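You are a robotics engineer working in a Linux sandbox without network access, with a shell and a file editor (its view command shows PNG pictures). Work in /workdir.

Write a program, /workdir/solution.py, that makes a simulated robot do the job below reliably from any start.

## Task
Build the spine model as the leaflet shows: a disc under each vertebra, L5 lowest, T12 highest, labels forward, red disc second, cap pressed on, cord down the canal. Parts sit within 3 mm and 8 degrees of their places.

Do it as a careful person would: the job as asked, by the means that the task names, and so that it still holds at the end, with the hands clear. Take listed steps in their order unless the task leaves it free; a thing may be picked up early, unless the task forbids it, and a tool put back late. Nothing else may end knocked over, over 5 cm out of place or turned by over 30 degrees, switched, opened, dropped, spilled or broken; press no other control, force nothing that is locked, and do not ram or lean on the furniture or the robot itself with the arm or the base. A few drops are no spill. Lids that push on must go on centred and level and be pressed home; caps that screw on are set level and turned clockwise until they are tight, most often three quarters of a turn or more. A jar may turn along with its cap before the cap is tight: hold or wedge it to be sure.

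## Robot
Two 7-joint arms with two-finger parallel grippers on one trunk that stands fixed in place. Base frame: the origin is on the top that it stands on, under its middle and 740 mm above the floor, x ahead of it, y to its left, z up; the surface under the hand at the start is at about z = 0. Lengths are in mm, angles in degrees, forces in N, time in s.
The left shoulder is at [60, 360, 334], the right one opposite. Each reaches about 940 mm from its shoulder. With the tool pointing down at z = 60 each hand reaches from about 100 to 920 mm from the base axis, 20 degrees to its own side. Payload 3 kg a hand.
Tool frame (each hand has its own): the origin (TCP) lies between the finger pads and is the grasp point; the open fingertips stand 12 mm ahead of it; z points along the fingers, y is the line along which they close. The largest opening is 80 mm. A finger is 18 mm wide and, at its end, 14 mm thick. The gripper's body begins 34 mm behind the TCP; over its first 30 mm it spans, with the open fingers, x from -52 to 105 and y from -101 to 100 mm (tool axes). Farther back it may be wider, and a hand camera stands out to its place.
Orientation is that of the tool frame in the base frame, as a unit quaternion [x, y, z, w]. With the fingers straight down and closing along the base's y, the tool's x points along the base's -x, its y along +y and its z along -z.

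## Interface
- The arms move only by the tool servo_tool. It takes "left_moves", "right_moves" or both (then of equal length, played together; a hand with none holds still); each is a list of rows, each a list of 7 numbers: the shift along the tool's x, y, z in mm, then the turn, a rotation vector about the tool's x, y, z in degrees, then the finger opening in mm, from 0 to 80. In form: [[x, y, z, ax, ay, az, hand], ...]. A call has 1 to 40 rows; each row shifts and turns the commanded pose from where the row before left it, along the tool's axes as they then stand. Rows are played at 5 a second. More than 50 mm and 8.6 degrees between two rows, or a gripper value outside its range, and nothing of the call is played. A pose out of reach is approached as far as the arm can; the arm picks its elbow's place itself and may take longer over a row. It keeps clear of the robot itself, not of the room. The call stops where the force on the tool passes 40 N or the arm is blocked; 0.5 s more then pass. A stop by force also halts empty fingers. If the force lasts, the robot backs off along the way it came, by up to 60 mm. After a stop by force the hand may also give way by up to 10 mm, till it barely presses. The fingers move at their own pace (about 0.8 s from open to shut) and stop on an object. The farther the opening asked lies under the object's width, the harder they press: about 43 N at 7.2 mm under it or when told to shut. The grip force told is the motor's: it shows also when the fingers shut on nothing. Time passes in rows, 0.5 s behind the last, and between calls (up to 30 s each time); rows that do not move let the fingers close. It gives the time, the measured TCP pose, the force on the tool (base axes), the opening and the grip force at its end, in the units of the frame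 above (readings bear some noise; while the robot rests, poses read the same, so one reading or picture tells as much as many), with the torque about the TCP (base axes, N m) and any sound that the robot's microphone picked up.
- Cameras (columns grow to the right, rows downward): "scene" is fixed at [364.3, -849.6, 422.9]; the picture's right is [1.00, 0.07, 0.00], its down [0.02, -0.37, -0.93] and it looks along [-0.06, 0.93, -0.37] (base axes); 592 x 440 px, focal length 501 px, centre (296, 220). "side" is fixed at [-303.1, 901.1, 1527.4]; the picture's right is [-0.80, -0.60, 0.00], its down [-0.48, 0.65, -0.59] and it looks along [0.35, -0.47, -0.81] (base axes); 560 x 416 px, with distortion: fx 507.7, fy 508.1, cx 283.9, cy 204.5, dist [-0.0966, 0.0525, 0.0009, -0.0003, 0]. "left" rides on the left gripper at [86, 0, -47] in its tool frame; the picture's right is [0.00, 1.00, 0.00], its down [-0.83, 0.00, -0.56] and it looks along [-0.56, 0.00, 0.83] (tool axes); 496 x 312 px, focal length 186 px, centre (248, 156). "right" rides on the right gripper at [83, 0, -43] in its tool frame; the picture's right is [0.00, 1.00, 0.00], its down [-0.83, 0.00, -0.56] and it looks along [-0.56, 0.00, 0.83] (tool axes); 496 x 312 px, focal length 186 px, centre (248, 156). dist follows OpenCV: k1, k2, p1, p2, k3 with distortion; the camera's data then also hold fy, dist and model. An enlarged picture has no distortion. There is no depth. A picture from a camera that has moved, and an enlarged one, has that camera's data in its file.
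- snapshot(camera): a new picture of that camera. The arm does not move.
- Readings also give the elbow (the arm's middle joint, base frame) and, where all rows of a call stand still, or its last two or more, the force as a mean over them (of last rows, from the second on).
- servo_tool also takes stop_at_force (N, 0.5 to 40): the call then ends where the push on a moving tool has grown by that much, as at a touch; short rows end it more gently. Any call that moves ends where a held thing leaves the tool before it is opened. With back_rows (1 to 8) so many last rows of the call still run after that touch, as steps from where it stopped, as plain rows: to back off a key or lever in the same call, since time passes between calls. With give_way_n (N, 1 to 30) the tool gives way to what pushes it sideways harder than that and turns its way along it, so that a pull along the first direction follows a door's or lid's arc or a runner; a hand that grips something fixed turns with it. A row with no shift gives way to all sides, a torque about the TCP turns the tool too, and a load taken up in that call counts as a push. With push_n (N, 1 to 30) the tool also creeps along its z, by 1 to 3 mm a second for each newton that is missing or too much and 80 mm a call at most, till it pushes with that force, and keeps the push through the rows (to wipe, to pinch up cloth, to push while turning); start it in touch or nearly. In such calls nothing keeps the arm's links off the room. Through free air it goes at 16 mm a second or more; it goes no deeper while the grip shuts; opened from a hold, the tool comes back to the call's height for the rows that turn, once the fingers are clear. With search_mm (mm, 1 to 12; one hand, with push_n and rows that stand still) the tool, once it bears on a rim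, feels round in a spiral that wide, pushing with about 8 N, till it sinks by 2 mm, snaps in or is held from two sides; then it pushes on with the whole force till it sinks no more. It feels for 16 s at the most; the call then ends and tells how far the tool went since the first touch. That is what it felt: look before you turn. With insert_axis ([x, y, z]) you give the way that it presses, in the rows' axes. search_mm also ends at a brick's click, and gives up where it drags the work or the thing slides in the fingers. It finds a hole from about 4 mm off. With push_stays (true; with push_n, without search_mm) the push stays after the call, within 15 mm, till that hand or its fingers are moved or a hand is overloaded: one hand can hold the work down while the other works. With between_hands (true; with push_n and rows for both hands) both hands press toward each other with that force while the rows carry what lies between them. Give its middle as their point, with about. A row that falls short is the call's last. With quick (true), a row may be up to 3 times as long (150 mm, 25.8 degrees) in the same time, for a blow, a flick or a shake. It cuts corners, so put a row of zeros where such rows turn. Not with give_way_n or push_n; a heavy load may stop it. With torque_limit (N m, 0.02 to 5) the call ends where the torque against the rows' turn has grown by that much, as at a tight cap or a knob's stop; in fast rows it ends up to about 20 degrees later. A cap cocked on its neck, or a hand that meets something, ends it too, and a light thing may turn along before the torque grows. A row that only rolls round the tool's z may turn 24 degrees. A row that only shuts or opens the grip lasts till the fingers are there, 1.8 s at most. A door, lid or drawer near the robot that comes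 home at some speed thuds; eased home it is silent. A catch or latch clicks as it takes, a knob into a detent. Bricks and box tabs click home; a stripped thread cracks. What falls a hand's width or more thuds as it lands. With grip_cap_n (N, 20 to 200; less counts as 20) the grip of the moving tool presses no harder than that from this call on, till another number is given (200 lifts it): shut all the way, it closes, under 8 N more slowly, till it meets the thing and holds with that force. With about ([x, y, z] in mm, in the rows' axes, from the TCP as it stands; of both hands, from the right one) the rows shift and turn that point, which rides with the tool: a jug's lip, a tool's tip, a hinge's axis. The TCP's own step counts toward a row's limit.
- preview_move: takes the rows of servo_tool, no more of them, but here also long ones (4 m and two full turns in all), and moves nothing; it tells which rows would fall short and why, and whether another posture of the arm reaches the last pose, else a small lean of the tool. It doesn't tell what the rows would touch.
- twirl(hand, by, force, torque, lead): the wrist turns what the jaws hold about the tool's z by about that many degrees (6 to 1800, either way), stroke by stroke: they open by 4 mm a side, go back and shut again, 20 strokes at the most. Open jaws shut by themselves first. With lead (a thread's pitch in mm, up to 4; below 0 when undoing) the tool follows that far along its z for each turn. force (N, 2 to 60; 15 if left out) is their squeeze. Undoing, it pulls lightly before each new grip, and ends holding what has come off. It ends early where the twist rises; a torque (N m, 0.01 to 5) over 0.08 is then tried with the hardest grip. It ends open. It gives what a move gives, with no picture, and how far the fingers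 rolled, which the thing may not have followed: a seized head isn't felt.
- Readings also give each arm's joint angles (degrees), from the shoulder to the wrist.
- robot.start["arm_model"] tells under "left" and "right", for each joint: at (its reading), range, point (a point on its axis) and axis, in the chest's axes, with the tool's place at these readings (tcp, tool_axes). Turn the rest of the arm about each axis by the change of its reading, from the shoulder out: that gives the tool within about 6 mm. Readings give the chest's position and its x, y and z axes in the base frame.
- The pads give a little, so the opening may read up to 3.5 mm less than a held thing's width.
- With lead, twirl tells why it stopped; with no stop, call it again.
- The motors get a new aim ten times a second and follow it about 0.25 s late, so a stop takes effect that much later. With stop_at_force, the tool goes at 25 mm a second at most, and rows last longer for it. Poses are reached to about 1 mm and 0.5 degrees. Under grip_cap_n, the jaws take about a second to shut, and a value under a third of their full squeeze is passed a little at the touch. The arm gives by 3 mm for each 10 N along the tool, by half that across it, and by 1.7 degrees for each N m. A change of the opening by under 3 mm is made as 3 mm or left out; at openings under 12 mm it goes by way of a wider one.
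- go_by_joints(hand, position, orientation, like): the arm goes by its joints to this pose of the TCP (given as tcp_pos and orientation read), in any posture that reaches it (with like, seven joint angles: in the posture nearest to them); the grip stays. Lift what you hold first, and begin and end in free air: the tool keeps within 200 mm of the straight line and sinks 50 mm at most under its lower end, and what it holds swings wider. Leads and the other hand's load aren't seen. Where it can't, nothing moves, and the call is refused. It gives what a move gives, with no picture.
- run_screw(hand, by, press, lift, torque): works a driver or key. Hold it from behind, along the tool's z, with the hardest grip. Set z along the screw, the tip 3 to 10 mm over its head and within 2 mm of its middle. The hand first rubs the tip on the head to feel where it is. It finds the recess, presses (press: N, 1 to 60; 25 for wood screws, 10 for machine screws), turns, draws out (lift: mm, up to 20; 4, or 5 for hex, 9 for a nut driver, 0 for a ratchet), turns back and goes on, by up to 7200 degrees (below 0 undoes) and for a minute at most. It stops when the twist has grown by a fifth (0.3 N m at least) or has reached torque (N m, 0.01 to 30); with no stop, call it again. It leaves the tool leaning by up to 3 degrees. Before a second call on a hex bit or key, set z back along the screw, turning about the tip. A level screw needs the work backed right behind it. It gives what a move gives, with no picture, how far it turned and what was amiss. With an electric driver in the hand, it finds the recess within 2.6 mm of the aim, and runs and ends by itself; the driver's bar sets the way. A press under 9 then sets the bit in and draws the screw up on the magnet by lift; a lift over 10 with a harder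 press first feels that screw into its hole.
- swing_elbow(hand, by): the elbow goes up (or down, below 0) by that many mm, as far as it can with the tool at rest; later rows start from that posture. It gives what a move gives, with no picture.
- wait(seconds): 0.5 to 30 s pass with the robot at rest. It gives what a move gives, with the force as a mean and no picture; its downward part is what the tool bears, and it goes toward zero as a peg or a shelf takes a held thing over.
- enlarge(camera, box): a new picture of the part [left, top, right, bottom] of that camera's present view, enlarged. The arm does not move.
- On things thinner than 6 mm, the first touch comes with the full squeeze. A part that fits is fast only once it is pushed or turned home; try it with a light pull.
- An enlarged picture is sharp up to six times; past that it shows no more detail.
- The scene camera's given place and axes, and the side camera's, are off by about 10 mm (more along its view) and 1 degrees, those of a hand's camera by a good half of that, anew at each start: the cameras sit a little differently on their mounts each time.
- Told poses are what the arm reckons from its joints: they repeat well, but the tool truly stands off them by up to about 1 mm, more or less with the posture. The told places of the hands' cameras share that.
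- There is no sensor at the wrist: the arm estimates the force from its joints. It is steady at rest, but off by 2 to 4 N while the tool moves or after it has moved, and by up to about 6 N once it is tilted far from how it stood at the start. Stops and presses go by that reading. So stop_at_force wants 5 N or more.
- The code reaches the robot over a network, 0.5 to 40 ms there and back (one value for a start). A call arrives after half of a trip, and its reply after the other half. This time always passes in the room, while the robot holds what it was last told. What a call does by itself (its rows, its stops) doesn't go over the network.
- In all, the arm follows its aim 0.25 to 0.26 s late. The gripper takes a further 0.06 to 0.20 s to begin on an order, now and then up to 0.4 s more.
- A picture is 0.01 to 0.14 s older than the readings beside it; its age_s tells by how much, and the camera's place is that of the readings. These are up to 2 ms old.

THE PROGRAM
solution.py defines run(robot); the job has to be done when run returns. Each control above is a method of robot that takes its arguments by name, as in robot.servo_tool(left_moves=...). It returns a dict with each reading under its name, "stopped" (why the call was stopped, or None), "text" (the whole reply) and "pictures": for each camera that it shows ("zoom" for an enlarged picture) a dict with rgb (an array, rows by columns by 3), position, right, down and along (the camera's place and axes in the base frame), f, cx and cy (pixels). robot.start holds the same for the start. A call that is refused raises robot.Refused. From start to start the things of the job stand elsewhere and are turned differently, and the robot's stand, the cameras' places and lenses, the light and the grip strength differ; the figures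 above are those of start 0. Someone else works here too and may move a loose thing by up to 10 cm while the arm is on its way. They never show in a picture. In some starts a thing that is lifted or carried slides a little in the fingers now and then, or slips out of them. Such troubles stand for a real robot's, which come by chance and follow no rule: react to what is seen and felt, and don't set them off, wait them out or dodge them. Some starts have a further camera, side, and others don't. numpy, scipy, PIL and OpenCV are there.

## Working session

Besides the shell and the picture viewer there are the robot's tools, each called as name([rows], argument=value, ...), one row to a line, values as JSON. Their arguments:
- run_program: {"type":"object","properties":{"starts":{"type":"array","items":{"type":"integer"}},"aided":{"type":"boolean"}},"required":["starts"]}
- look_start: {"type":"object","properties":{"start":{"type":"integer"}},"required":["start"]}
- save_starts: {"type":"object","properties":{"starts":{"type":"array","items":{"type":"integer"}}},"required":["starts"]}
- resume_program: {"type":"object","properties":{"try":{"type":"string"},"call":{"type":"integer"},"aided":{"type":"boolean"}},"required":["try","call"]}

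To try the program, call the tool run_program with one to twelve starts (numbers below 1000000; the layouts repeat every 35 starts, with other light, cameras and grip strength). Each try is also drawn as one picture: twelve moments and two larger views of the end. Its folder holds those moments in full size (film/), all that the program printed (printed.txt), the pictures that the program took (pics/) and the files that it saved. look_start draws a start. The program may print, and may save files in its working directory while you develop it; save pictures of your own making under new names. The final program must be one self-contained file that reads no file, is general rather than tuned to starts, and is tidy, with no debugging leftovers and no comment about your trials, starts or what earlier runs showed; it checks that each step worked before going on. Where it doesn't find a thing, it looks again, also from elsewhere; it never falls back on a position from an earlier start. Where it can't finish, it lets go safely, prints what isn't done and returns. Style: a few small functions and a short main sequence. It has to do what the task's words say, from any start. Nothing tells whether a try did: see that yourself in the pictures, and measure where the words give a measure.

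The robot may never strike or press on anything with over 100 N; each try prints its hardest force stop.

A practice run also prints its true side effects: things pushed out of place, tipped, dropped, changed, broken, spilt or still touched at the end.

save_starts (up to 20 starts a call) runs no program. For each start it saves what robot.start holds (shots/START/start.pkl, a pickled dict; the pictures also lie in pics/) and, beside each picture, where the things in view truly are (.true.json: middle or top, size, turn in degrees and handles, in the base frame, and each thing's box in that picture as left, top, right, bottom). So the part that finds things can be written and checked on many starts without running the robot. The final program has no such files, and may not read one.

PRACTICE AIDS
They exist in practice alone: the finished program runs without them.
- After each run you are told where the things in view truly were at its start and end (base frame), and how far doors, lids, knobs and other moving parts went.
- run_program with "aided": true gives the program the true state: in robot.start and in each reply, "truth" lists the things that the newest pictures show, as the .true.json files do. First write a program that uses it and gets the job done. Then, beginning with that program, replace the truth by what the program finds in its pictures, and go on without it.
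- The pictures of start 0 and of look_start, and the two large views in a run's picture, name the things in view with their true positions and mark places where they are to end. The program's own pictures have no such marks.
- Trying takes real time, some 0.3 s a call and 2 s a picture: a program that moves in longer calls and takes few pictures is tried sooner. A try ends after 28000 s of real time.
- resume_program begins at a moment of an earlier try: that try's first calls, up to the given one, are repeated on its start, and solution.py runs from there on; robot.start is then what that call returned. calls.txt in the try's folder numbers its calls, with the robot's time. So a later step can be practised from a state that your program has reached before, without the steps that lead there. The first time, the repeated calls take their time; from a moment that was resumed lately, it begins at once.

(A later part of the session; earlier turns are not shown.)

```bash
cd /workdir && grep -e ' stand ' -e TROUB -e 'not clear' -e DONE -e '== the co' runs/045_start3153/log.txt | cut -c1-150
```

```text
[8 10s] stand [227.18  36.05] -114.8 [-1.07  0.8 ] 0.84
[616 681s] == the cord
[665 744s] DONE
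```

```bash
cd /workdir && ls && ls dev && diff -r dev/src_044 src; cat dev/res.py; cat dev/build.sh; cat dev/final.py
```

```text
__pycache__
dev
pics
runs
shots
solution.py
src
start0
b_flip.py
b_side.py
build.sh
carry.py
crop.py
data.py
ed.py
exp1.py
exp2.py
exp3.py
extra.py
fake.py
feas.py
feas2.py
feas3.py
feas4.py
feas5.py
feas6.py
final.py
fix.pkl
grid.py
hook.py
last_solution.py
lay.py
lg.sh
lib.py
lib0.py
loads.py
main1.py
main_data.py
mont.py
pic.py
pp.py
recs.py
res.py
slides.py
solution_043.py
solution_044.py
src_026
src_033
src_042
src_043
src_044
st.sh
stress.py
sum.sh
t.py
t1.py
t2.py
t3.py
t_cord.py
t_flip.py
t_pick.py
t_seat.py
t_see.py
t_stand.py
t_top.py
tab.py
v1.py
v10.py
v11.py
v12.py
v2.py
v3.py
v4.py
v5.py
v6.py
v7.py
v8.py
v9.py
diff -r dev/src_044/e_parts.py src/e_parts.py
261a262,263
>     grasps += [Grasp(pinch((0, y, -6.5), heading, tilt), 10, 3 + (TILT - tilt) / 10 + (y < 100), False)
>                for y in (100, 70) for heading in (90, 270) for tilt in (TILT, 17, 0)]
diff -r dev/src_044/f_job.py src/f_job.py
31a32,40
> def look_for_stand(arm, place, radius):
>     """The pose of the stand near a place, or None; it is seen from straight over the place if the way there is clear."""
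>     view = arm.eye_over(shifted(arm.home(), 20 * UP), place)
>     if arm.spare([view]) > 0:
>         arm.move(view)
>     else: note('view not clear', place)  #D
>     return spot_stand(arm.picture(place, radius), place, radius)
> 
> 
32a42
>     """Finds the stand, and checks its pose from in front, where the spine does not hide the colour strip."""
34,42c44,49
<     for x, y in itertools.product((310, 250, 380), (0, 110, -90)):
<         view = tool((x, room.middle + y, FLY_Z + 20), 0, TILT)
<         if arm.spare([view]) > 0 and arm.move(view):
<             below = arm.camera(view)[:3, 3] * (1, 1, 0)
<             stand = spot_stand(arm.picture(below, 200), below, 220)
<             if stand is not None and arm.spare([arm.eye_over(view, stand[:3, 3])]) > 0:
<                 arm.move(arm.eye_over(view, stand[:3, 3]))
<                 stand = spot_stand(arm.picture(stand[:3, 3], 110), stand[:3, 3], 60)
<             if stand is not None:
---
>     places = grid((265, 205, 335), room.middle + np.array([0, 110, -90]), 0).reshape(-1, 3)
>     for rough in itertools.chain([room.stand], (look_for_stand(arm, place, 210) for place in places)):
>         stand = None if rough is None else look_for_stand(arm, apply(rough, STRIP_PLACE), 110)
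>         if stand is not None: note('stand', stand[:2, 3], bearing(stand[:, 0]), (inv(rough) @ stand)[:2, 3], turn_of(inv(rough) @ stand)[2])  #D
>         if stand is not None and close(stand, rough, 12, 5):
>             if room.stand is None or not close(stand, room.stand, 4, 2):
44,45c51
<                 note('stand', stand[:2, 3], bearing(stand[:, 0]))  #D
<                 return park(arm)
---
>             return park(arm)
"""res.py RUN CALL first last [body.py]: builds a solution that resumes there and mounts parts[first:last]"""
import sys,pickle,os,numpy as np
run,call=sys.argv[1].replace('_','_start'),int(sys.argv[2])
f=open(f'runs/{run}/rec.pkl','rb');S={}
while True:
    try: r=pickle.load(f)
    except Exception: break
    if r['n']>call: break
    S[r['side']]=(r['fix'].tolist(),np.array(r['white']).tolist());room=r['room']
n=int(run.split('start')[1]);st=pickle.load(open(f'shots/{n%35}/start.pkl','rb'))
body=open(sys.argv[5]).read() if len(sys.argv)>5 else f'''
def body(robot,room,L,R,parts):
    room.built=max([p.top for p in parts[:{sys.argv[3]}] if isinstance(p,Vertebra)],default=0)
    p=parts[{sys.argv[3]}];A=L if p.side=='left' else R
    room.fallen.add(p.name)
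    if A.width<3: room.seen[p.name]=A.T[:3,3]*(1,1,0);withdraw(A);park(A)
    for part in parts[{sys.argv[3]}:{sys.argv[4]}]:
        note('==',part.name);mount(L if part.side=='left' else R,part)
    note('DONE')
'''
open('dev/extra.py','w').write(f'''
def run(robot):
    r=robot.wait(seconds=0.5);robot.start=dict(robot.start,**{{k:v for k,v in r.items() if k!='pictures'}})
    robot.start['pictures']={{s:robot.snapshot(camera=s)['pictures'][s] for s in ('left','right')}}
    robot.start.setdefault('arm_model',{st['arm_model']!r})
    room=Room();L,R=Arm(robot,'left',room),Arm(robot,'right',room);L.other=R;R.other=L
    room.stand=np.array({room['stand'].tolist()});room.middle={float(room['middle'])};room.leaflet=np.array({room['leaflet'].tolist()})
    for A in (L,R): A.camera_fix,A.white=map(np.array,{S!r}[A.side])
    room.heaps=spot_heaps(R.picture()) if R.T[2,3]>350 else [];note(room.heaps)
    body(robot,room,L,R,parts_in_order())
'''+body)
os.system('sh dev/build.sh dev/extra.py')
cd /workdir && cat src/[a-z]_*.py ${1:-/dev/null} dev/hook.py > solution.py && python3 -m py_compile solution.py && wc -l solution.py
import glob,re,ast
s='\n\n\n'.join(open(f).read().strip('\n') for f in sorted(glob.glob('src/[a-z]_*.py')))+'\n'
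s=''.join(l for l in s.splitlines(True) if not l.rstrip().endswith('#D')).replace(' say(',' print(')
assert 'note(' not in s and 'truth' not in s and 'open(' not in s
tree=ast.parse(s);open('solution.py','w').write(s)
names=[n.name for n in ast.walk(tree) if isinstance(n,(ast.FunctionDef,ast.ClassDef))]+[n.id for n in ast.walk(tree) if isinstance(n,ast.Name) and isinstance(n.ctx,ast.Store)]+[n.attr for n in ast.walk(tree) if isinstance(n,ast.Attribute) and isinstance(n.ctx,ast.Store)]+[a.asname or a.name for n in ast.walk(tree) if isinstance(n,(ast.Import,ast.ImportFrom)) for a in n.names]
loads={n.id for n in ast.walk(tree) if isinstance(n,ast.Name) and isinstance(n.ctx,ast.Load)}|{n.attr for n in ast.walk(tree) if isinstance(n,ast.Attribute) and isinstance(n.ctx,ast.Load)}
print('unused',sorted(set(names)-loads))
for f in ast.walk(tree):
    if isinstance(f,ast.FunctionDef):
        L={n.id for n in ast.walk(f) if isinstance(n,ast.Name) and isinstance(n.ctx,ast.Load)}
        u=({n.id for n in ast.walk(f) if isinstance(n,ast.Name) and isinstance(n.ctx,ast.Store)}|({a.arg for a in f.args.args} if f.col_offset==0 else set()))-L-{'_'}
        if u: print(f.name,u)
        if f.end_lineno-f.lineno>25: print('long',f.name,f.end_lineno-f.lineno)
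print(s.count('\n'),'lines; widest',max(map(len,s.split('\n'))))
```

```bash
cd /workdir && cat src/f_job.py src/g_mount.py
```

```text
# ---------------------------------------------------------------- finding and taking

HOVER = 45
TURNS = sorted(range(-150, 181, 30), key=abs)
# Where the tool stands, from a part, to calibrate its camera: offset, heading and tilt.
VIEWS = [((0, -120, 280), 0, TILT), ((0, 0, 110), 55, TILT), ((0, 0, 110), 55, 55), ((20, 0, 100), 0, 10),
         ((0, 0, 100), -55, 8), ((0, 0, 110), -55, 55), ((-20, 0, 110), 0, 52), ((0, 0, 60), 0, TILT),
         ((60, -50, 60), 0, TILT), ((60, 50, 60), 0, TILT), ((0, 120, 280), 0, TILT), ((50, -90, 280), 0, TILT)]


def set_white(arm):
    """Takes the camera's colour cast from the grey table under it."""
    arm.white = 1
    rgb = Plan(arm.picture(), pose(arm.camera(arm.T)[:3, 3] * (1, 1, 0) - (80, 0, 0)), 180, 4).rgb.reshape(-1, 3)
    arm.white = np.median(rgb / rgb[:, 1:2], 0)


def park(arm):
    """Brings the arm home, in a posture that leaves the other arm room at the rod."""
    arm.begin([arm.home()])
    if arm.room.stand is not None:
        q, least = arm.postures([arm.home()])
        q = np.vstack([arm.q, q[least > min(2 * EASY, least.max(initial=0) - 1)]])
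        rod = apply(arm.room.stand, [(0, 0, 250), (0, 0, 550)])
        room = np.minimum((to_segment(arm.chain.balls(q), *rod) - arm.chain.radii).min(1), 190)
        best = np.argmax(room - 0.05 * norm(q - arm.q))
        if room[best] > room[0] + 8:
            arm.swing(q[best])
            note('park', arm.side, room[0], room[best], arm.q)  #D


def look_for_stand(arm, place, radius):
    """The pose of the stand near a place, or None; it is seen from straight over the place if the way there is clear."""
    view = arm.eye_over(shifted(arm.home(), 20 * UP), place)
    if arm.spare([view]) > 0:
        arm.move(view)
    else: note('view not clear', place)  #D
    return spot_stand(arm.picture(place, radius), place, radius)


def find_stand(arm):
    """Finds the stand, and checks its pose from in front, where the spine does not hide the colour strip."""
    room = arm.room
    places = grid((265, 205, 335), room.middle + np.array([0, 110, -90]), 0).reshape(-1, 3)
    for rough in itertools.chain([room.stand], (look_for_stand(arm, place, 210) for place in places)):
        stand = None if rough is None else look_for_stand(arm, apply(rough, STRIP_PLACE), 110)
        if stand is not None: note('stand', stand[:2, 3], bearing(stand[:, 0]), (inv(rough) @ stand)[:2, 3], turn_of(inv(rough) @ stand)[2])  #D
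        if stand is not None and close(stand, rough, 12, 5):
            if room.stand is None or not close(stand, room.stand, 4, 2):
                room.stand = stand
            return park(arm)
    raise Trouble('the stand is not to be seen')


def lies(arm, part):
    """The ways in which the part may lie: upright, or toppled by a fall."""
    return [part, part.toppled] if part.toppled and part.name in arm.room.fallen else [part]


def find(arm, part):
    """How such a part lies and its pose, looked for tile by tile from high up, first where it was last seen."""
    room = arm.room
    tray = np.array([300, room.middle + 310 * arm.sign, 15])
    near = room.seen.get(part.name, tray)
    tiles = grid(np.arange(-2, 3) * 120, np.arange(-3, 2) * 180 * arm.sign, 0).reshape(-1, 3) + tray
    for lie, (x, y, z) in itertools.product(lies(arm, part), ((0, 0, 0), (-30, -200, 0), (-80, -400, 30), (60, 100, 0))):
        view = shifted(arm.home(), (x, y * arm.sign, z))
        if y and arm.spare([view]) < 0:
            continue
        arm.begin([view])
        for tile in [near, *sorted(tiles, key=lambda tile: norm(tile - near))]:
            picture = arm.picture(tile, 115)
            found = [T for T in lie.see(picture, tile, 160) if room.on_table(apply(T, lie.core))]
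            if found:
                T = min(found, key=lambda T: norm(T[:3, 3] - near) // 25)
                higher = picture.raised(T, BASE_TOP + lie.lying - T[2, 3])
                return lie, higher if room.over_base(apply(higher, lie.core)) else T
    raise Astray(f'the {arm.side} camera does not see {part.name}')


def calibrate(arm, part):
    """Finds how the camera truly sits on the hand from views of one part; tells whether the views agree."""
    arm.camera_fix = np.eye(4)
    T, views = find(arm, part)[1], []
    points = part.face(None)[::6, 0]

    def misses(x):
        for picture, _ in views:
            picture.pose = picture.told @ pose(x[:3], x[3:6])
        moved = apply(T @ pose(x[6:9], x[9:]), points)
        return np.concatenate([x / (8, 8, 8, 0.6, 0.6, 0.6, 20, 20, 5, 2, 2, 5)] + [
            np.ravel(picture.pixels(moved) - seen) * picture.pose[2, 3] / picture.f / 0.5 for picture, seen in views])

    x = np.zeros(12)
    for offset, heading, tilt in VIEWS:
        now = T @ pose(x[6:9], x[9:])
        view = tool(now[:3, 3] + offset, heading, tilt)
        if arm.spare([view, arm.home()]) > 5 and arm.move(view):
            picture = arm.picture(now[:3, 3], 42)
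            for hole in holes(picture, now[:3, 3], 30, now[2, 3]):
                seen, share = fit([picture], shifted(now, (hole - now)[:3, 3]), part.face, (3, 3, 8, 1, 1, 3))
                if share > 0.6:
                    views.append((picture, picture.pixels(apply(seen, points))))
                    x = least_squares(misses, x).x
                    arm.camera_fix = pose(x[:3], x[3:6])
    note('calibrated', arm.side, len(views), x[:6], (T @ pose(x[6:9], x[9:]))[:3, 3], x[9:], misses(x)[12:].std() * 0.5)  #D
    park(arm)
    return len(views) >= 7 and misses(x)[12:].std() < 1.8


def table_route(arm, part, T, grasp):
    """By way of a look down at the part to the grasp."""
    goal = grasp.on(T)
    hover = shifted(goal, HOVER * UP)
    short = max(0, lean(goal) + TILT - 180)        # by so many degrees the camera looks back toward the fingers
    look = arm.eye_over(shifted(hover, short * UP), apply(T, part.eye) + 2.3 * short * goal[:3, 0])
    return [look, hover, goal]


def rod_route(arm, part, turn, held):
    """By way of a look straight down at the rod to the part's entry and its release."""
    stand = arm.room.stand
    entry = part.entry(stand, turn) @ inv(held)
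    above = shifted(entry, part.headroom * UP)
    look = above if isinstance(part, Cord) else arm.eye_over(part.out_of_sight(above, held), stand[:3, 3])
    return [shifted(look, 30 * UP), look, above, entry, shifted(entry, -part.travel() * UP)]


def best_turn(arm, part, held):
    """The way round in which the arm most easily mounts the part as it is held, and that ease."""
    eases = {}
    for turn in sorted(part.turns, key=lambda turn: norm(turn_of(inv(arm.T) @ rod_route(arm, part, turn, held)[0]))):
        eases[turn] = arm.ease(rod_route(arm, part, turn, held), at_rod=True)
        if eases[turn] >= EASY:
            break
    return max(eases.items(), key=lambda item: item[1])


def clutter(picture, goal, width):
    """How much of the open fingers' places is taken by a tray's rim or by another part."""
    plan = Plan(picture, flat((*goal[:2, 3], max(RIM, goal[2, 3] - 8)), bearing(goal[:, 1])), 48, 0.5)
    x, y, z = np.moveaxis(apply(inv(goal), plan.points), -1, 0)
    taken = plan.busy() if apply(goal, (-9, 0, 12))[2] < RIM else plan.tinted()
    bounds = width / 2 + np.linspace(1 + picture.pose[2, 3] / 150, 17, 6)
    strips = np.digitize(y, np.append(-bounds[::-1], bounds)) * (np.abs(x) < 11) * (z < 14)
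    outward = [[5, 4, 3, 2, 1], [7, 8, 9, 10, 11]]
    shares = ndimage.sum(taken, strips, outward) / np.maximum(1, ndimage.sum(strips > 0, strips, outward))
    return np.maximum(0, shares - np.array([0.45, 0.1, 0.1, 0.15, 0.4])).sum()       # its own shadow lies in the first strip


def grasp_cost(picture, overview, T, grasp):
    """How unwelcome the grasp is, given what lies under the fingers and under the lowest point of the hand."""
    goal = grasp.on(T)
    lowest = apply(goal, grid((-9, 9), (-grasp.width / 2 - 12, grasp.width / 2 + 12), 12))[..., 2].min()
    cost = grasp.cost + 3 * (lowest < TRAY_FLOOR + 1) + 10 * max(0, 1 - lowest)
    if grasp.width:
        cost += 35 * clutter(picture, goal, grasp.width)
    heel = min((apply(goal, ball[:3]) - ball[3] * UP for ball in BODY), key=lambda point: point[2])
    if heel[2] < 29:
        plan = Plan(overview, pose((*heel[:2], 24)), 20, 2)
        cost += 10 * max(0, BASE_TOP - heel[2])
        dark = (plan.value > 0) & (plan.value < 0.35 * np.median(overview.rgb[::8, ::8]))
        cost += 8 * ((plan.tinted() | dark).mean() > 0.12)
    return cost


def service(arm, part, grasp):
    """How easily the arm goes on with the part in this grasp; below 0 if it cannot."""
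    if not grasp.serves:
        return -1
    return min(EASY, best_turn(arm, part, inv(grasp.pose))[1]) if part.release is None else EASY


def choose_grasp(arm, part, T, costs):
    """The best grasp of the part where it lies; one that only moves it, if need be."""
    best, best_merit = None, -np.inf
    for grasp in sorted(costs, key=costs.get):
        if EASY - costs[grasp] - 7 * (not grasp.serves) <= best_merit:
            continue
        ease = min(EASY, arm.ease(table_route(arm, part, T, grasp)))
        if ease > 0:
            onward = service(arm, part, grasp)
            merit = ease - costs[grasp] - ((EASY - onward) / 2 if onward > 0 else 7)
            if merit > best_merit:
                best, best_merit = (grasp, onward > 0), merit
    if not best:
        raise Astray(f'the {arm.side} arm does not reach {part.name}')
    note('grasp', part.name, type(part).__name__[:3], T[:3, 3], bearing(T[:, 0]), best_merit, best[1], costs[best[0]], describe(best[0].pose), best[0].width)  #D
    return best


def look_closely(arm, part, lie, T, grasp):
    """Measures the part from straight above and from over the grasp.

    Gives how it lies, its pose, whether that is sure, and the first picture.
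    """
    middle, hover = apply(T, lie.middle), shifted(grasp.on(T), HOVER * UP)
    picture = arm.picture(middle, lie.span)
    found = [(way, seen) for way in lies(arm, part) for seen in way.see(picture, middle, 40)
             if norm((apply(seen, way.middle) - middle)[:2]) < (50 if part.toppled in (way, lie) else 25)]
    if not found:
        raise Trouble(f'{part.name} is no longer where it was')
    lie, seen = found[0]
    T = lie.settled(lie.turned_like(seen, T))
    arm.opening = grasp.width + lie.clearance if grasp.width else 80
    arm.move(hover, step=12)
    T, sure = lie.measure([picture, arm.picture(apply(T, lie.core), lie.radius)], T)
    if isinstance(lie, Vertebra): lie.upside_down([picture, arm.picture(middle, lie.span)], T)  #D
    if isinstance(lie, Vertebra) and part.name in arm.room.fallen:
        lie = part.flipped if part.upside_down([picture, arm.picture(middle, lie.span)], T) else part
    return lie, T, sure, picture


def approach(arm, part, lie, T, overview, failed):
    """Brings the hand over the part, choosing the grasp anew after each closer look.

    Gives how the part lies, its pose, the grasp and whether that serves. The grasp is entered in failed till it has worked.
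    """
    picture, chosen, sure = overview, None, True
    for looks in range(6):
        arm.room.seen[part.name] = apply(T, lie.middle)
        tried = [grasp for grasp, where in failed if norm((where - T)[:2, 3]) < 12]
        doubt = 3 * sum(grasp.width > 0 for grasp in tried) + 25 * (not sure)
        costs = {grasp: grasp_cost(picture, overview, T, grasp) + 9 * tried.count(grasp) + doubt * (grasp.width > 0)
                 - 1.5 * looks ** 2 * (grasp is chosen) for grasp in lie.grasps}
        if lie.release is not None: note('flip cost', costs[lie.grasps[-1]])  #D
        before, (chosen, serves) = chosen, choose_grasp(arm, lie, T, costs)
        arm.way_down = table_route(arm, lie, T, chosen)
        failed.append((chosen, T))
        if chosen is before and close(arm.T, arm.way_down[1], 15, 15):
            return lie, T, chosen, serves
        arm.opening = 80
        arm.begin(arm.way_down)
        lie, T, sure, picture = look_closely(arm, part, lie, T, chosen)
        failed.pop()
    raise Trouble(f'the looks at {part.name} do not agree')


def pick(arm, part, T, grasp):
    """Comes down on the part, grips it and lifts it."""
    goal = grasp.on(T)
    arm.move(shifted(goal, (HOVER - 5) * UP), goal, step=3, touch=9)
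    if not close(arm.T, goal, 3, 3):
        note('stopped at', (arm.T - goal)[:3, 3])  #D
        raise Trouble(f'the fingers did not get down to {part.name}')
    held = inv(arm.T) @ T
    arm.grip(0)
    note('grip', arm.width, grasp.width, (arm.T - goal)[:3, 3], 'margin', arm.margin(arm.q[None], False))  #D
    if abs(arm.width - grasp.width + 1.5) > 4.5:
        arm.grip(grasp.width + 8)
        raise Trouble(f'the grip on {part.name} is wrong')
    arm.hold(part, held)
    arm.rise(HOVER + 10, step=15)


def drag(arm, part, T, grasp, picture):
    """Draws a part that the fingers cannot get round into the open, with the shut fingers on its top."""
    T, goal, slope = levelled(T), grasp.on(T), lean(T)
    plan = Plan(picture, T, 100, 1)
    near = apply(inv(T), plan.points)[..., :2]
    itself = [norm(near / part.rings[1][:2]) < 1.45] + [norm(near - ball[:2]) < ball[3] + 12 for ball in part.balls[1:]]
    others = np.vstack([plan.points[0], *plan.blobs(plan.busy() & ~np.any(itself, 0), 100, np.inf)])
    posture = arm.trace(arm.q[None], [arm.T, goal], False)[1]

    def merit(shift):
        room = np.array([min(40, norm(others - T[:3, 3] - k * shift).min()) for k in np.linspace(0, 1, 4)])
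        margin = arm.trace(posture, [shifted(goal, shift)], False)[0][0]
        off_stand = min(150, norm((shifted(T, shift) - arm.room.stand)[:2, 3]))
        return margin > 0, room.min() > 20, room.sum() + 3 * min(margin, 45) + 4 * off_stand

    shift = max(np.vstack([oval(length, length)[::3, 0] for length in (24, 40)]), key=merit)
    arm.opening = 0
    arm.move(shifted(goal, HOVER * UP), step=12)
    arm.rise(-HOVER - 4, step=1.5, touch=6)
    note('drag', (arm.T - goal)[:3, 3], arm.force, shift)  #D
    if (arm.T - goal)[2, 3] > 4 + slope / 4:
        raise Trouble(f'the fingers did not get down to {part.name}')
    step = arm.T[:3, :3].T @ shift / 10
    arm.rows([[*step, 0, 0, 0]] * 10, push_n=6, stop_at_force=20, insert_axis=(-arm.T[2, :3]).tolist())
    note('dragged', (arm.T - goal)[:3, 3], arm.force, true_miss(part, T))  #D
    arm.rise(HOVER, step=15)


def tip_over(arm, T, grasp):
    """Sweeps the shut fingers through the upper half of a vertebra that stands on its side."""
    goal = grasp.on(T)
    arm.grip(0)
    arm.move(shifted(goal, 30 * UP), goal, shifted(goal, (T - goal)[:3, 3] * (1.4, 1.4, 0)), step=4, touch=12)
    arm.rise(HOVER, step=15)


def free_places(arm, radius):
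    """Places on the table or the tray with nothing on them, the nearest to the arm's home first."""
    room, picture = arm.room, arm.picture()
    plan = Plan(picture, pose((380, room.middle + 200 * arm.sign, 2)), 400, 2.5)
    clear = ndimage.distance_transform_edt(~plan.busy()) * plan.mm
    places, clear = plan.points[::12, ::12].reshape(-1, 3), clear[::12, ::12].ravel()
    good = (clear > radius) & (np.abs(places[:, 0] - 410) < 140) & (np.abs(places[:, 1] - room.middle) < 450)
    return sorted(places[good], key=lambda place: norm(place - (380, room.middle + 280 * arm.sign, 0)))


def set_down(arm):
    """Lowers the held part till it touches, and lets it go."""
    route = arm.way_down
    arm.begin([shifted(route[1], 30 * UP), route[2]])
    arm.move(shifted(route[2], 20 * UP), step=15)
    arm.rise(-24, step=1.5, touch=7)
    arm.room.seen[arm.part.name] = apply(arm.T @ arm.load, arm.part.middle)
    arm.grip(arm.width + 11)
    arm.move(route[1])


def turning_route(arm, part, grasp, places):
    """A route that lays the held part on a free place, turned so that it can be taken there in a grasp that serves."""
    wanted = max((g for g in part.grasps if g.cost < 1.5), key=lambda g: service(arm, part, g) - 2 * g.cost)
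    yaw = bearing((arm.T @ arm.load)[:, 0])
    for place, turn in itertools.product(places[:60:2], TURNS):
        T = flat(place + part.lying * UP, yaw + turn) @ pose(-np.array(part.middle))
        route = table_route(arm, part, T, replace(grasp, pose=inv(arm.load)))
        if arm.ease(table_route(arm, part, T, wanted)) > EASY and arm.ease(route) > EASY / 2:
            note('set down', place, yaw + turn, len(places))  #D
            return route
    raise Trouble(f'there is no free place to turn {part.name} on')


def righting_route(arm, part, places):
    """A route that ends over a free place, with the held part turned so far that it comes to rest upright."""
    for place, turn in itertools.product(places[:60:2], TURNS):
        route = [flat(place + height * UP, turn) @ part.release for height in (HOVER + 30, HOVER, 0)]
        if arm.ease(route) > EASY:
            note('set down righting', place, turn, len(places))  #D
            return route
    raise Trouble(f'there is no free place to set {part.name} upright on')


def take(arm, part, failed):
    """Ends with the part held so that it can be mounted; first frees it, turns it or sets it upright as need be."""
    for _ in range(6):
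        arm.opening = 80
        lie, T = find(arm, part)
        overview, places = arm.picture(apply(T, lie.middle), 115), free_places(arm, part.span - 6)
        lie, T, grasp, serves = approach(arm, part, lie, lie.settled(T), overview, failed)
        if isinstance(lie, ToppledVertebra):
            tip_over(arm, T, grasp)
        elif not grasp.width:
            drag(arm, lie, T, grasp, overview)
        else:
            pick(arm, lie, T, grasp)
            failed.pop()
            if serves and lie is part:
                return
            arm.way_down = righting_route(arm, lie, places) if serves else turning_route(arm, lie, grasp, places)
            set_down(arm)
    raise Trouble(f'{part.name} could not be taken the right way round')


# ---------------------------------------------------------------- mounting

ATTEMPTS, TRIES_PER_GRIP = 12, 2


def locate_rod(arm):
    """Measures the stand anew, and then the rod's top with the camera straight over it."""
    room = arm.room
    for radius in (150, 100, 100, 100):
        stand = spot_stand(arm.picture(room.stand[:3, 3], radius), room.stand[:3, 3], radius)
        if stand is None:
            raise Trouble('the stand is no longer where it was')
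        room.stand = stand
        if norm((arm.camera(arm.T) - stand)[:2, 3]) > 2.5:
            arm.move(arm.eye_over(arm.T, stand[:3, 3]))
        elif radius == 100:
            break
    top = stand @ pose(ROD_TOP * UP)
    picture = arm.picture(top[:3, 3], 5)
    top, share = max((fit([picture], top @ pose(shift), lambda eye: ROD, (2, 2, 2, 0.001, 0.001, 0.3), (1.6, 1, 0.7))
                      for shift in grid((0, -2, 2), (0, -2, 2), 0).reshape(-1, 3)), key=lambda result: result[1])
    note('rod', top[:2, 3], bearing(top[:, 0]), (inv(stand) @ top)[:3, 3], turn_of(inv(stand) @ top)[2], share)  #D
    if share > 0.5:
        room.stand = flat(top[:3, 3] * (1, 1, 0), bearing(top[:, 0]))


def measure_load(arm, part):
    """Measures how the part lies in the fingers."""
    T = arm.T @ arm.load
    pictures = [arm.picture(apply(T, point), radius) for point, radius in part.details]
    guesses = [(guess, part.slide) for guess in (T, *part.slid(pictures[0], T))]
    seen, share = best_fit(pictures, guesses, part.outline, (3, 1.5, 0.7))
    note('load', (inv(T) @ seen)[:3, 3], turn_of(inv(T) @ seen), share, arm.width, true_miss(part, seen))  #D
    if share < 0.33:
        raise Trouble(f'{part.name} lies askew in the fingers')
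    arm.hold(part, inv(arm.T) @ seen)


def line_up(arm, goal):
    """Comes down to the goal in steps that take out the arm's sideways error."""
    arm.move(shifted(goal, 6 * UP))
    for height in (3, 0, 0, 0):
        miss = (shifted(goal, height * UP) - arm.T)[:3, 3]
        if norm(miss[:2]) > 0.3 or abs(miss[2]) > 1:
            arm.move(shifted(arm.T, miss * (0.6, 0.6, 1)))


def enter(arm, entry):
    """Lowers the held part through its entry, feeling round if it lands on the rim; tells whether it went in."""
    line_up(arm, shifted(entry, 5 * UP))
    note('lined up', (arm.T - entry)[:3, 3], turn_of(arm.T @ inv(entry)))  #D
    arm.rise(-15, step=1.5, touch=7)
    if (entry - arm.T)[2, 3] < 6:
        note('landed', (arm.T - entry)[:3, 3], arm.force)  #D
        arm.rows([[0] * 6] * 2, push_n=5, search_mm=3, insert_axis=(-arm.T[2, :3]).tolist())
    note('entered', (arm.T - entry)[:3, 3], arm.force, arm.width)  #D
    return (entry - arm.T)[2, 3] > 6


def press(arm):
    """Presses the held cap till it snaps."""
    along = arm.T[:3, 2]
    way = -UP - along * along[2]       # the arm gives twice as much along the tool as across it
    start = arm.T  #D
    for _ in range(16):
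        snapped = 'snap' in arm.heard or 'click' in arm.heard
        if arm.force[2] < 34:
            arm.move(shifted(arm.T, 1.3 * way / norm(way)))
        note('press', (arm.T - start)[:3, 3], arm.force)  #D
        if snapped:
            break
    arm.move(shifted(arm.T, -0.13 * arm.force[2] * way))
    return snapped


def put(arm, part):
    """Brings the held part over its entry, feels it in, leads it down and lets it go."""
    turn = best_turn(arm, part, arm.load)[0]
    arm.begin(rod_route(arm, part, turn, arm.load), at_rod=True)
    if not isinstance(part, Cord):
        arm.move(rod_route(arm, part, turn, arm.load)[1])
        locate_rod(arm)
    arm.move(rod_route(arm, part, turn, arm.load)[2])
    measure_load(arm, part)
    *_, entry, lowest = rod_route(arm, part, turn, arm.load)
    if not enter(arm, entry):
        raise Trouble(f'{part.name} did not go in')
    arm.rise(min(0, (lowest - arm.T)[2, 3]), step=4, touch=9)
    note('led', (arm.T - lowest)[:3, 3], arm.force, arm.width, 'margin', arm.margin(arm.q[None], True))  #D
    if isinstance(part, Cap) and not press(arm):
        raise Trouble('the cap did not snap on')
    arm.grip(max(40, arm.width + 12))
    arm.room.seen[part.name] = arm.room.stand[:3, 3]


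def withdraw(arm):
    """Lifts the hand straight off the rod or the table."""
    z = arm.T[2, 3]
    if z > SACRUM_TOP and arm.room.at_rod(arm.T[:3, 3], 60):
        arm.rise(max(0, FLY_Z + 70 * bool(arm.part) - z), step=20)
    elif z < 80:
        arm.rise(80 - z, step=5, touch=25)


def in_place(arm, part):
    """Looks down on the spine, from further sides if need be, to see whether the part sits in its place."""
    stand = arm.room.stand
    high = arm.home() if isinstance(part, Cord) else arm.T
    views = [arm.eye_over(high, apply(stand, (side * x, y, 0))) for x, y in ((55, 20), (35, 60), (45, -15)) for side in (-1, 1)]
    for view in sorted(views, key=lambda view: -np.clip(arm.spare([view]), 0, EASY))[:4]:
        arm.begin([view])
        if part.sits(arm.picture(apply(stand, (0, 20, part.top)), 60), stand):
            return True
    return False


def confirm(arm, part):
    """Takes the hand away and tells whether the part is mounted; if not, gets ready for a new attempt."""
    room = arm.room
    withdraw(arm)
    released = not arm.part and part.name in room.seen and room.at_rod(room.seen[part.name], 40)
    if released and in_place(arm, part):
        del room.seen[part.name]
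        return True
    note('AGAIN')  #D
    park(arm)
    find_stand(arm.other)
    return False


def mount(arm, part):
    """Takes the part, puts it in its place and checks it there; begins anew after each mishap."""
    failed, tries_left, astray = [], 0, False
    for attempt in range(ATTEMPTS):
        try:
            if attempt and confirm(arm, part):
                break
            if astray:
                arm, astray = arm.other, False
            if arm.part and not tries_left:
                set_down(arm)
            if not arm.part:
                tries_left = 0
                take(arm, part, failed)
                tries_left = TRIES_PER_GRIP
            tries_left -= 1
            put(arm, part)
        except (Trouble, arm.robot.Refused) as trouble:
            say(f'Trying again: {trouble}.')
            note('TROUBLE', trouble)  #D
            astray = isinstance(trouble, Astray)
    else:
        raise Trouble(f'{part.name} could not be mounted')
    if isinstance(part, Vertebra):
        arm.room.built = part.top
    park(arm)


def let_go(arm):
    """Puts back what the arm holds and takes the hand away."""
    try:
        withdraw(arm)
        if arm.part:
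            set_down(arm)
        park(arm)
    except (Trouble, arm.robot.Refused) as trouble:
        print(f'While letting go: {trouble}.')


# ---------------------------------------------------------------- the job

def parts_in_order():
    parts, top = [], SACRUM_TOP
    for name, colour in LEVELS.items():
        disc = Disc('the red disc', 'red') if name == 'L4' else Disc('a blue disc', 'sky')
        for part in (disc, Vertebra(name, colour)):
            part.top = top = top + part.height
            parts.append(part)
    return parts + [Cap(), Cord()]


def prepare(left, right, parts):
    """Brings the arms home, finds what stands in their way and calibrates their cameras."""
    room = left.room
    for arm in (right, left):
        arm.move(shifted(arm.T, (-20, 0, FLY_Z - arm.T[2, 3])), arm.home())
        set_white(arm)
    find_stand(left)
    room.middle = room.stand[1, 3]
    for arm in (right, left):
        park(arm)
        set_white(arm)
    room.leaflet = spot_leaflet(left.picture(), room.middle)
    room.heaps = spot_heaps(right.picture())
    note('leaflet', room.leaflet[:2, 3], bearing(room.leaflet[:, 0]), room.heaps)  #D
    for arm, samples in ((right, (2, 0, 2)), (left, (1, 5, 9))):
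        if not any(calibrate(arm, parts[k]) for k in samples):
            raise Trouble(f'the {arm.side} camera could not be calibrated')


def run(robot):
    room = Room()
    left, right = Arm(robot, 'left', room), Arm(robot, 'right', room)
    left.other, right.other = right, left
    parts = parts_in_order()
    try:
        prepare(left, right, parts)
        while parts:
            note('==', parts[0].name)  #D
            mount(left if parts[0].side == 'left' else right, parts[0])
            parts.pop(0)
        print('The spine model is built.')
        note('DONE')  #D
    except (Trouble, robot.Refused) as trouble:
        note('FAILED', trouble)  #D
        print(f'Stopped: {trouble}. Not mounted:', ', '.join(part.name for part in parts))
        let_go(left)
        let_go(right)
```

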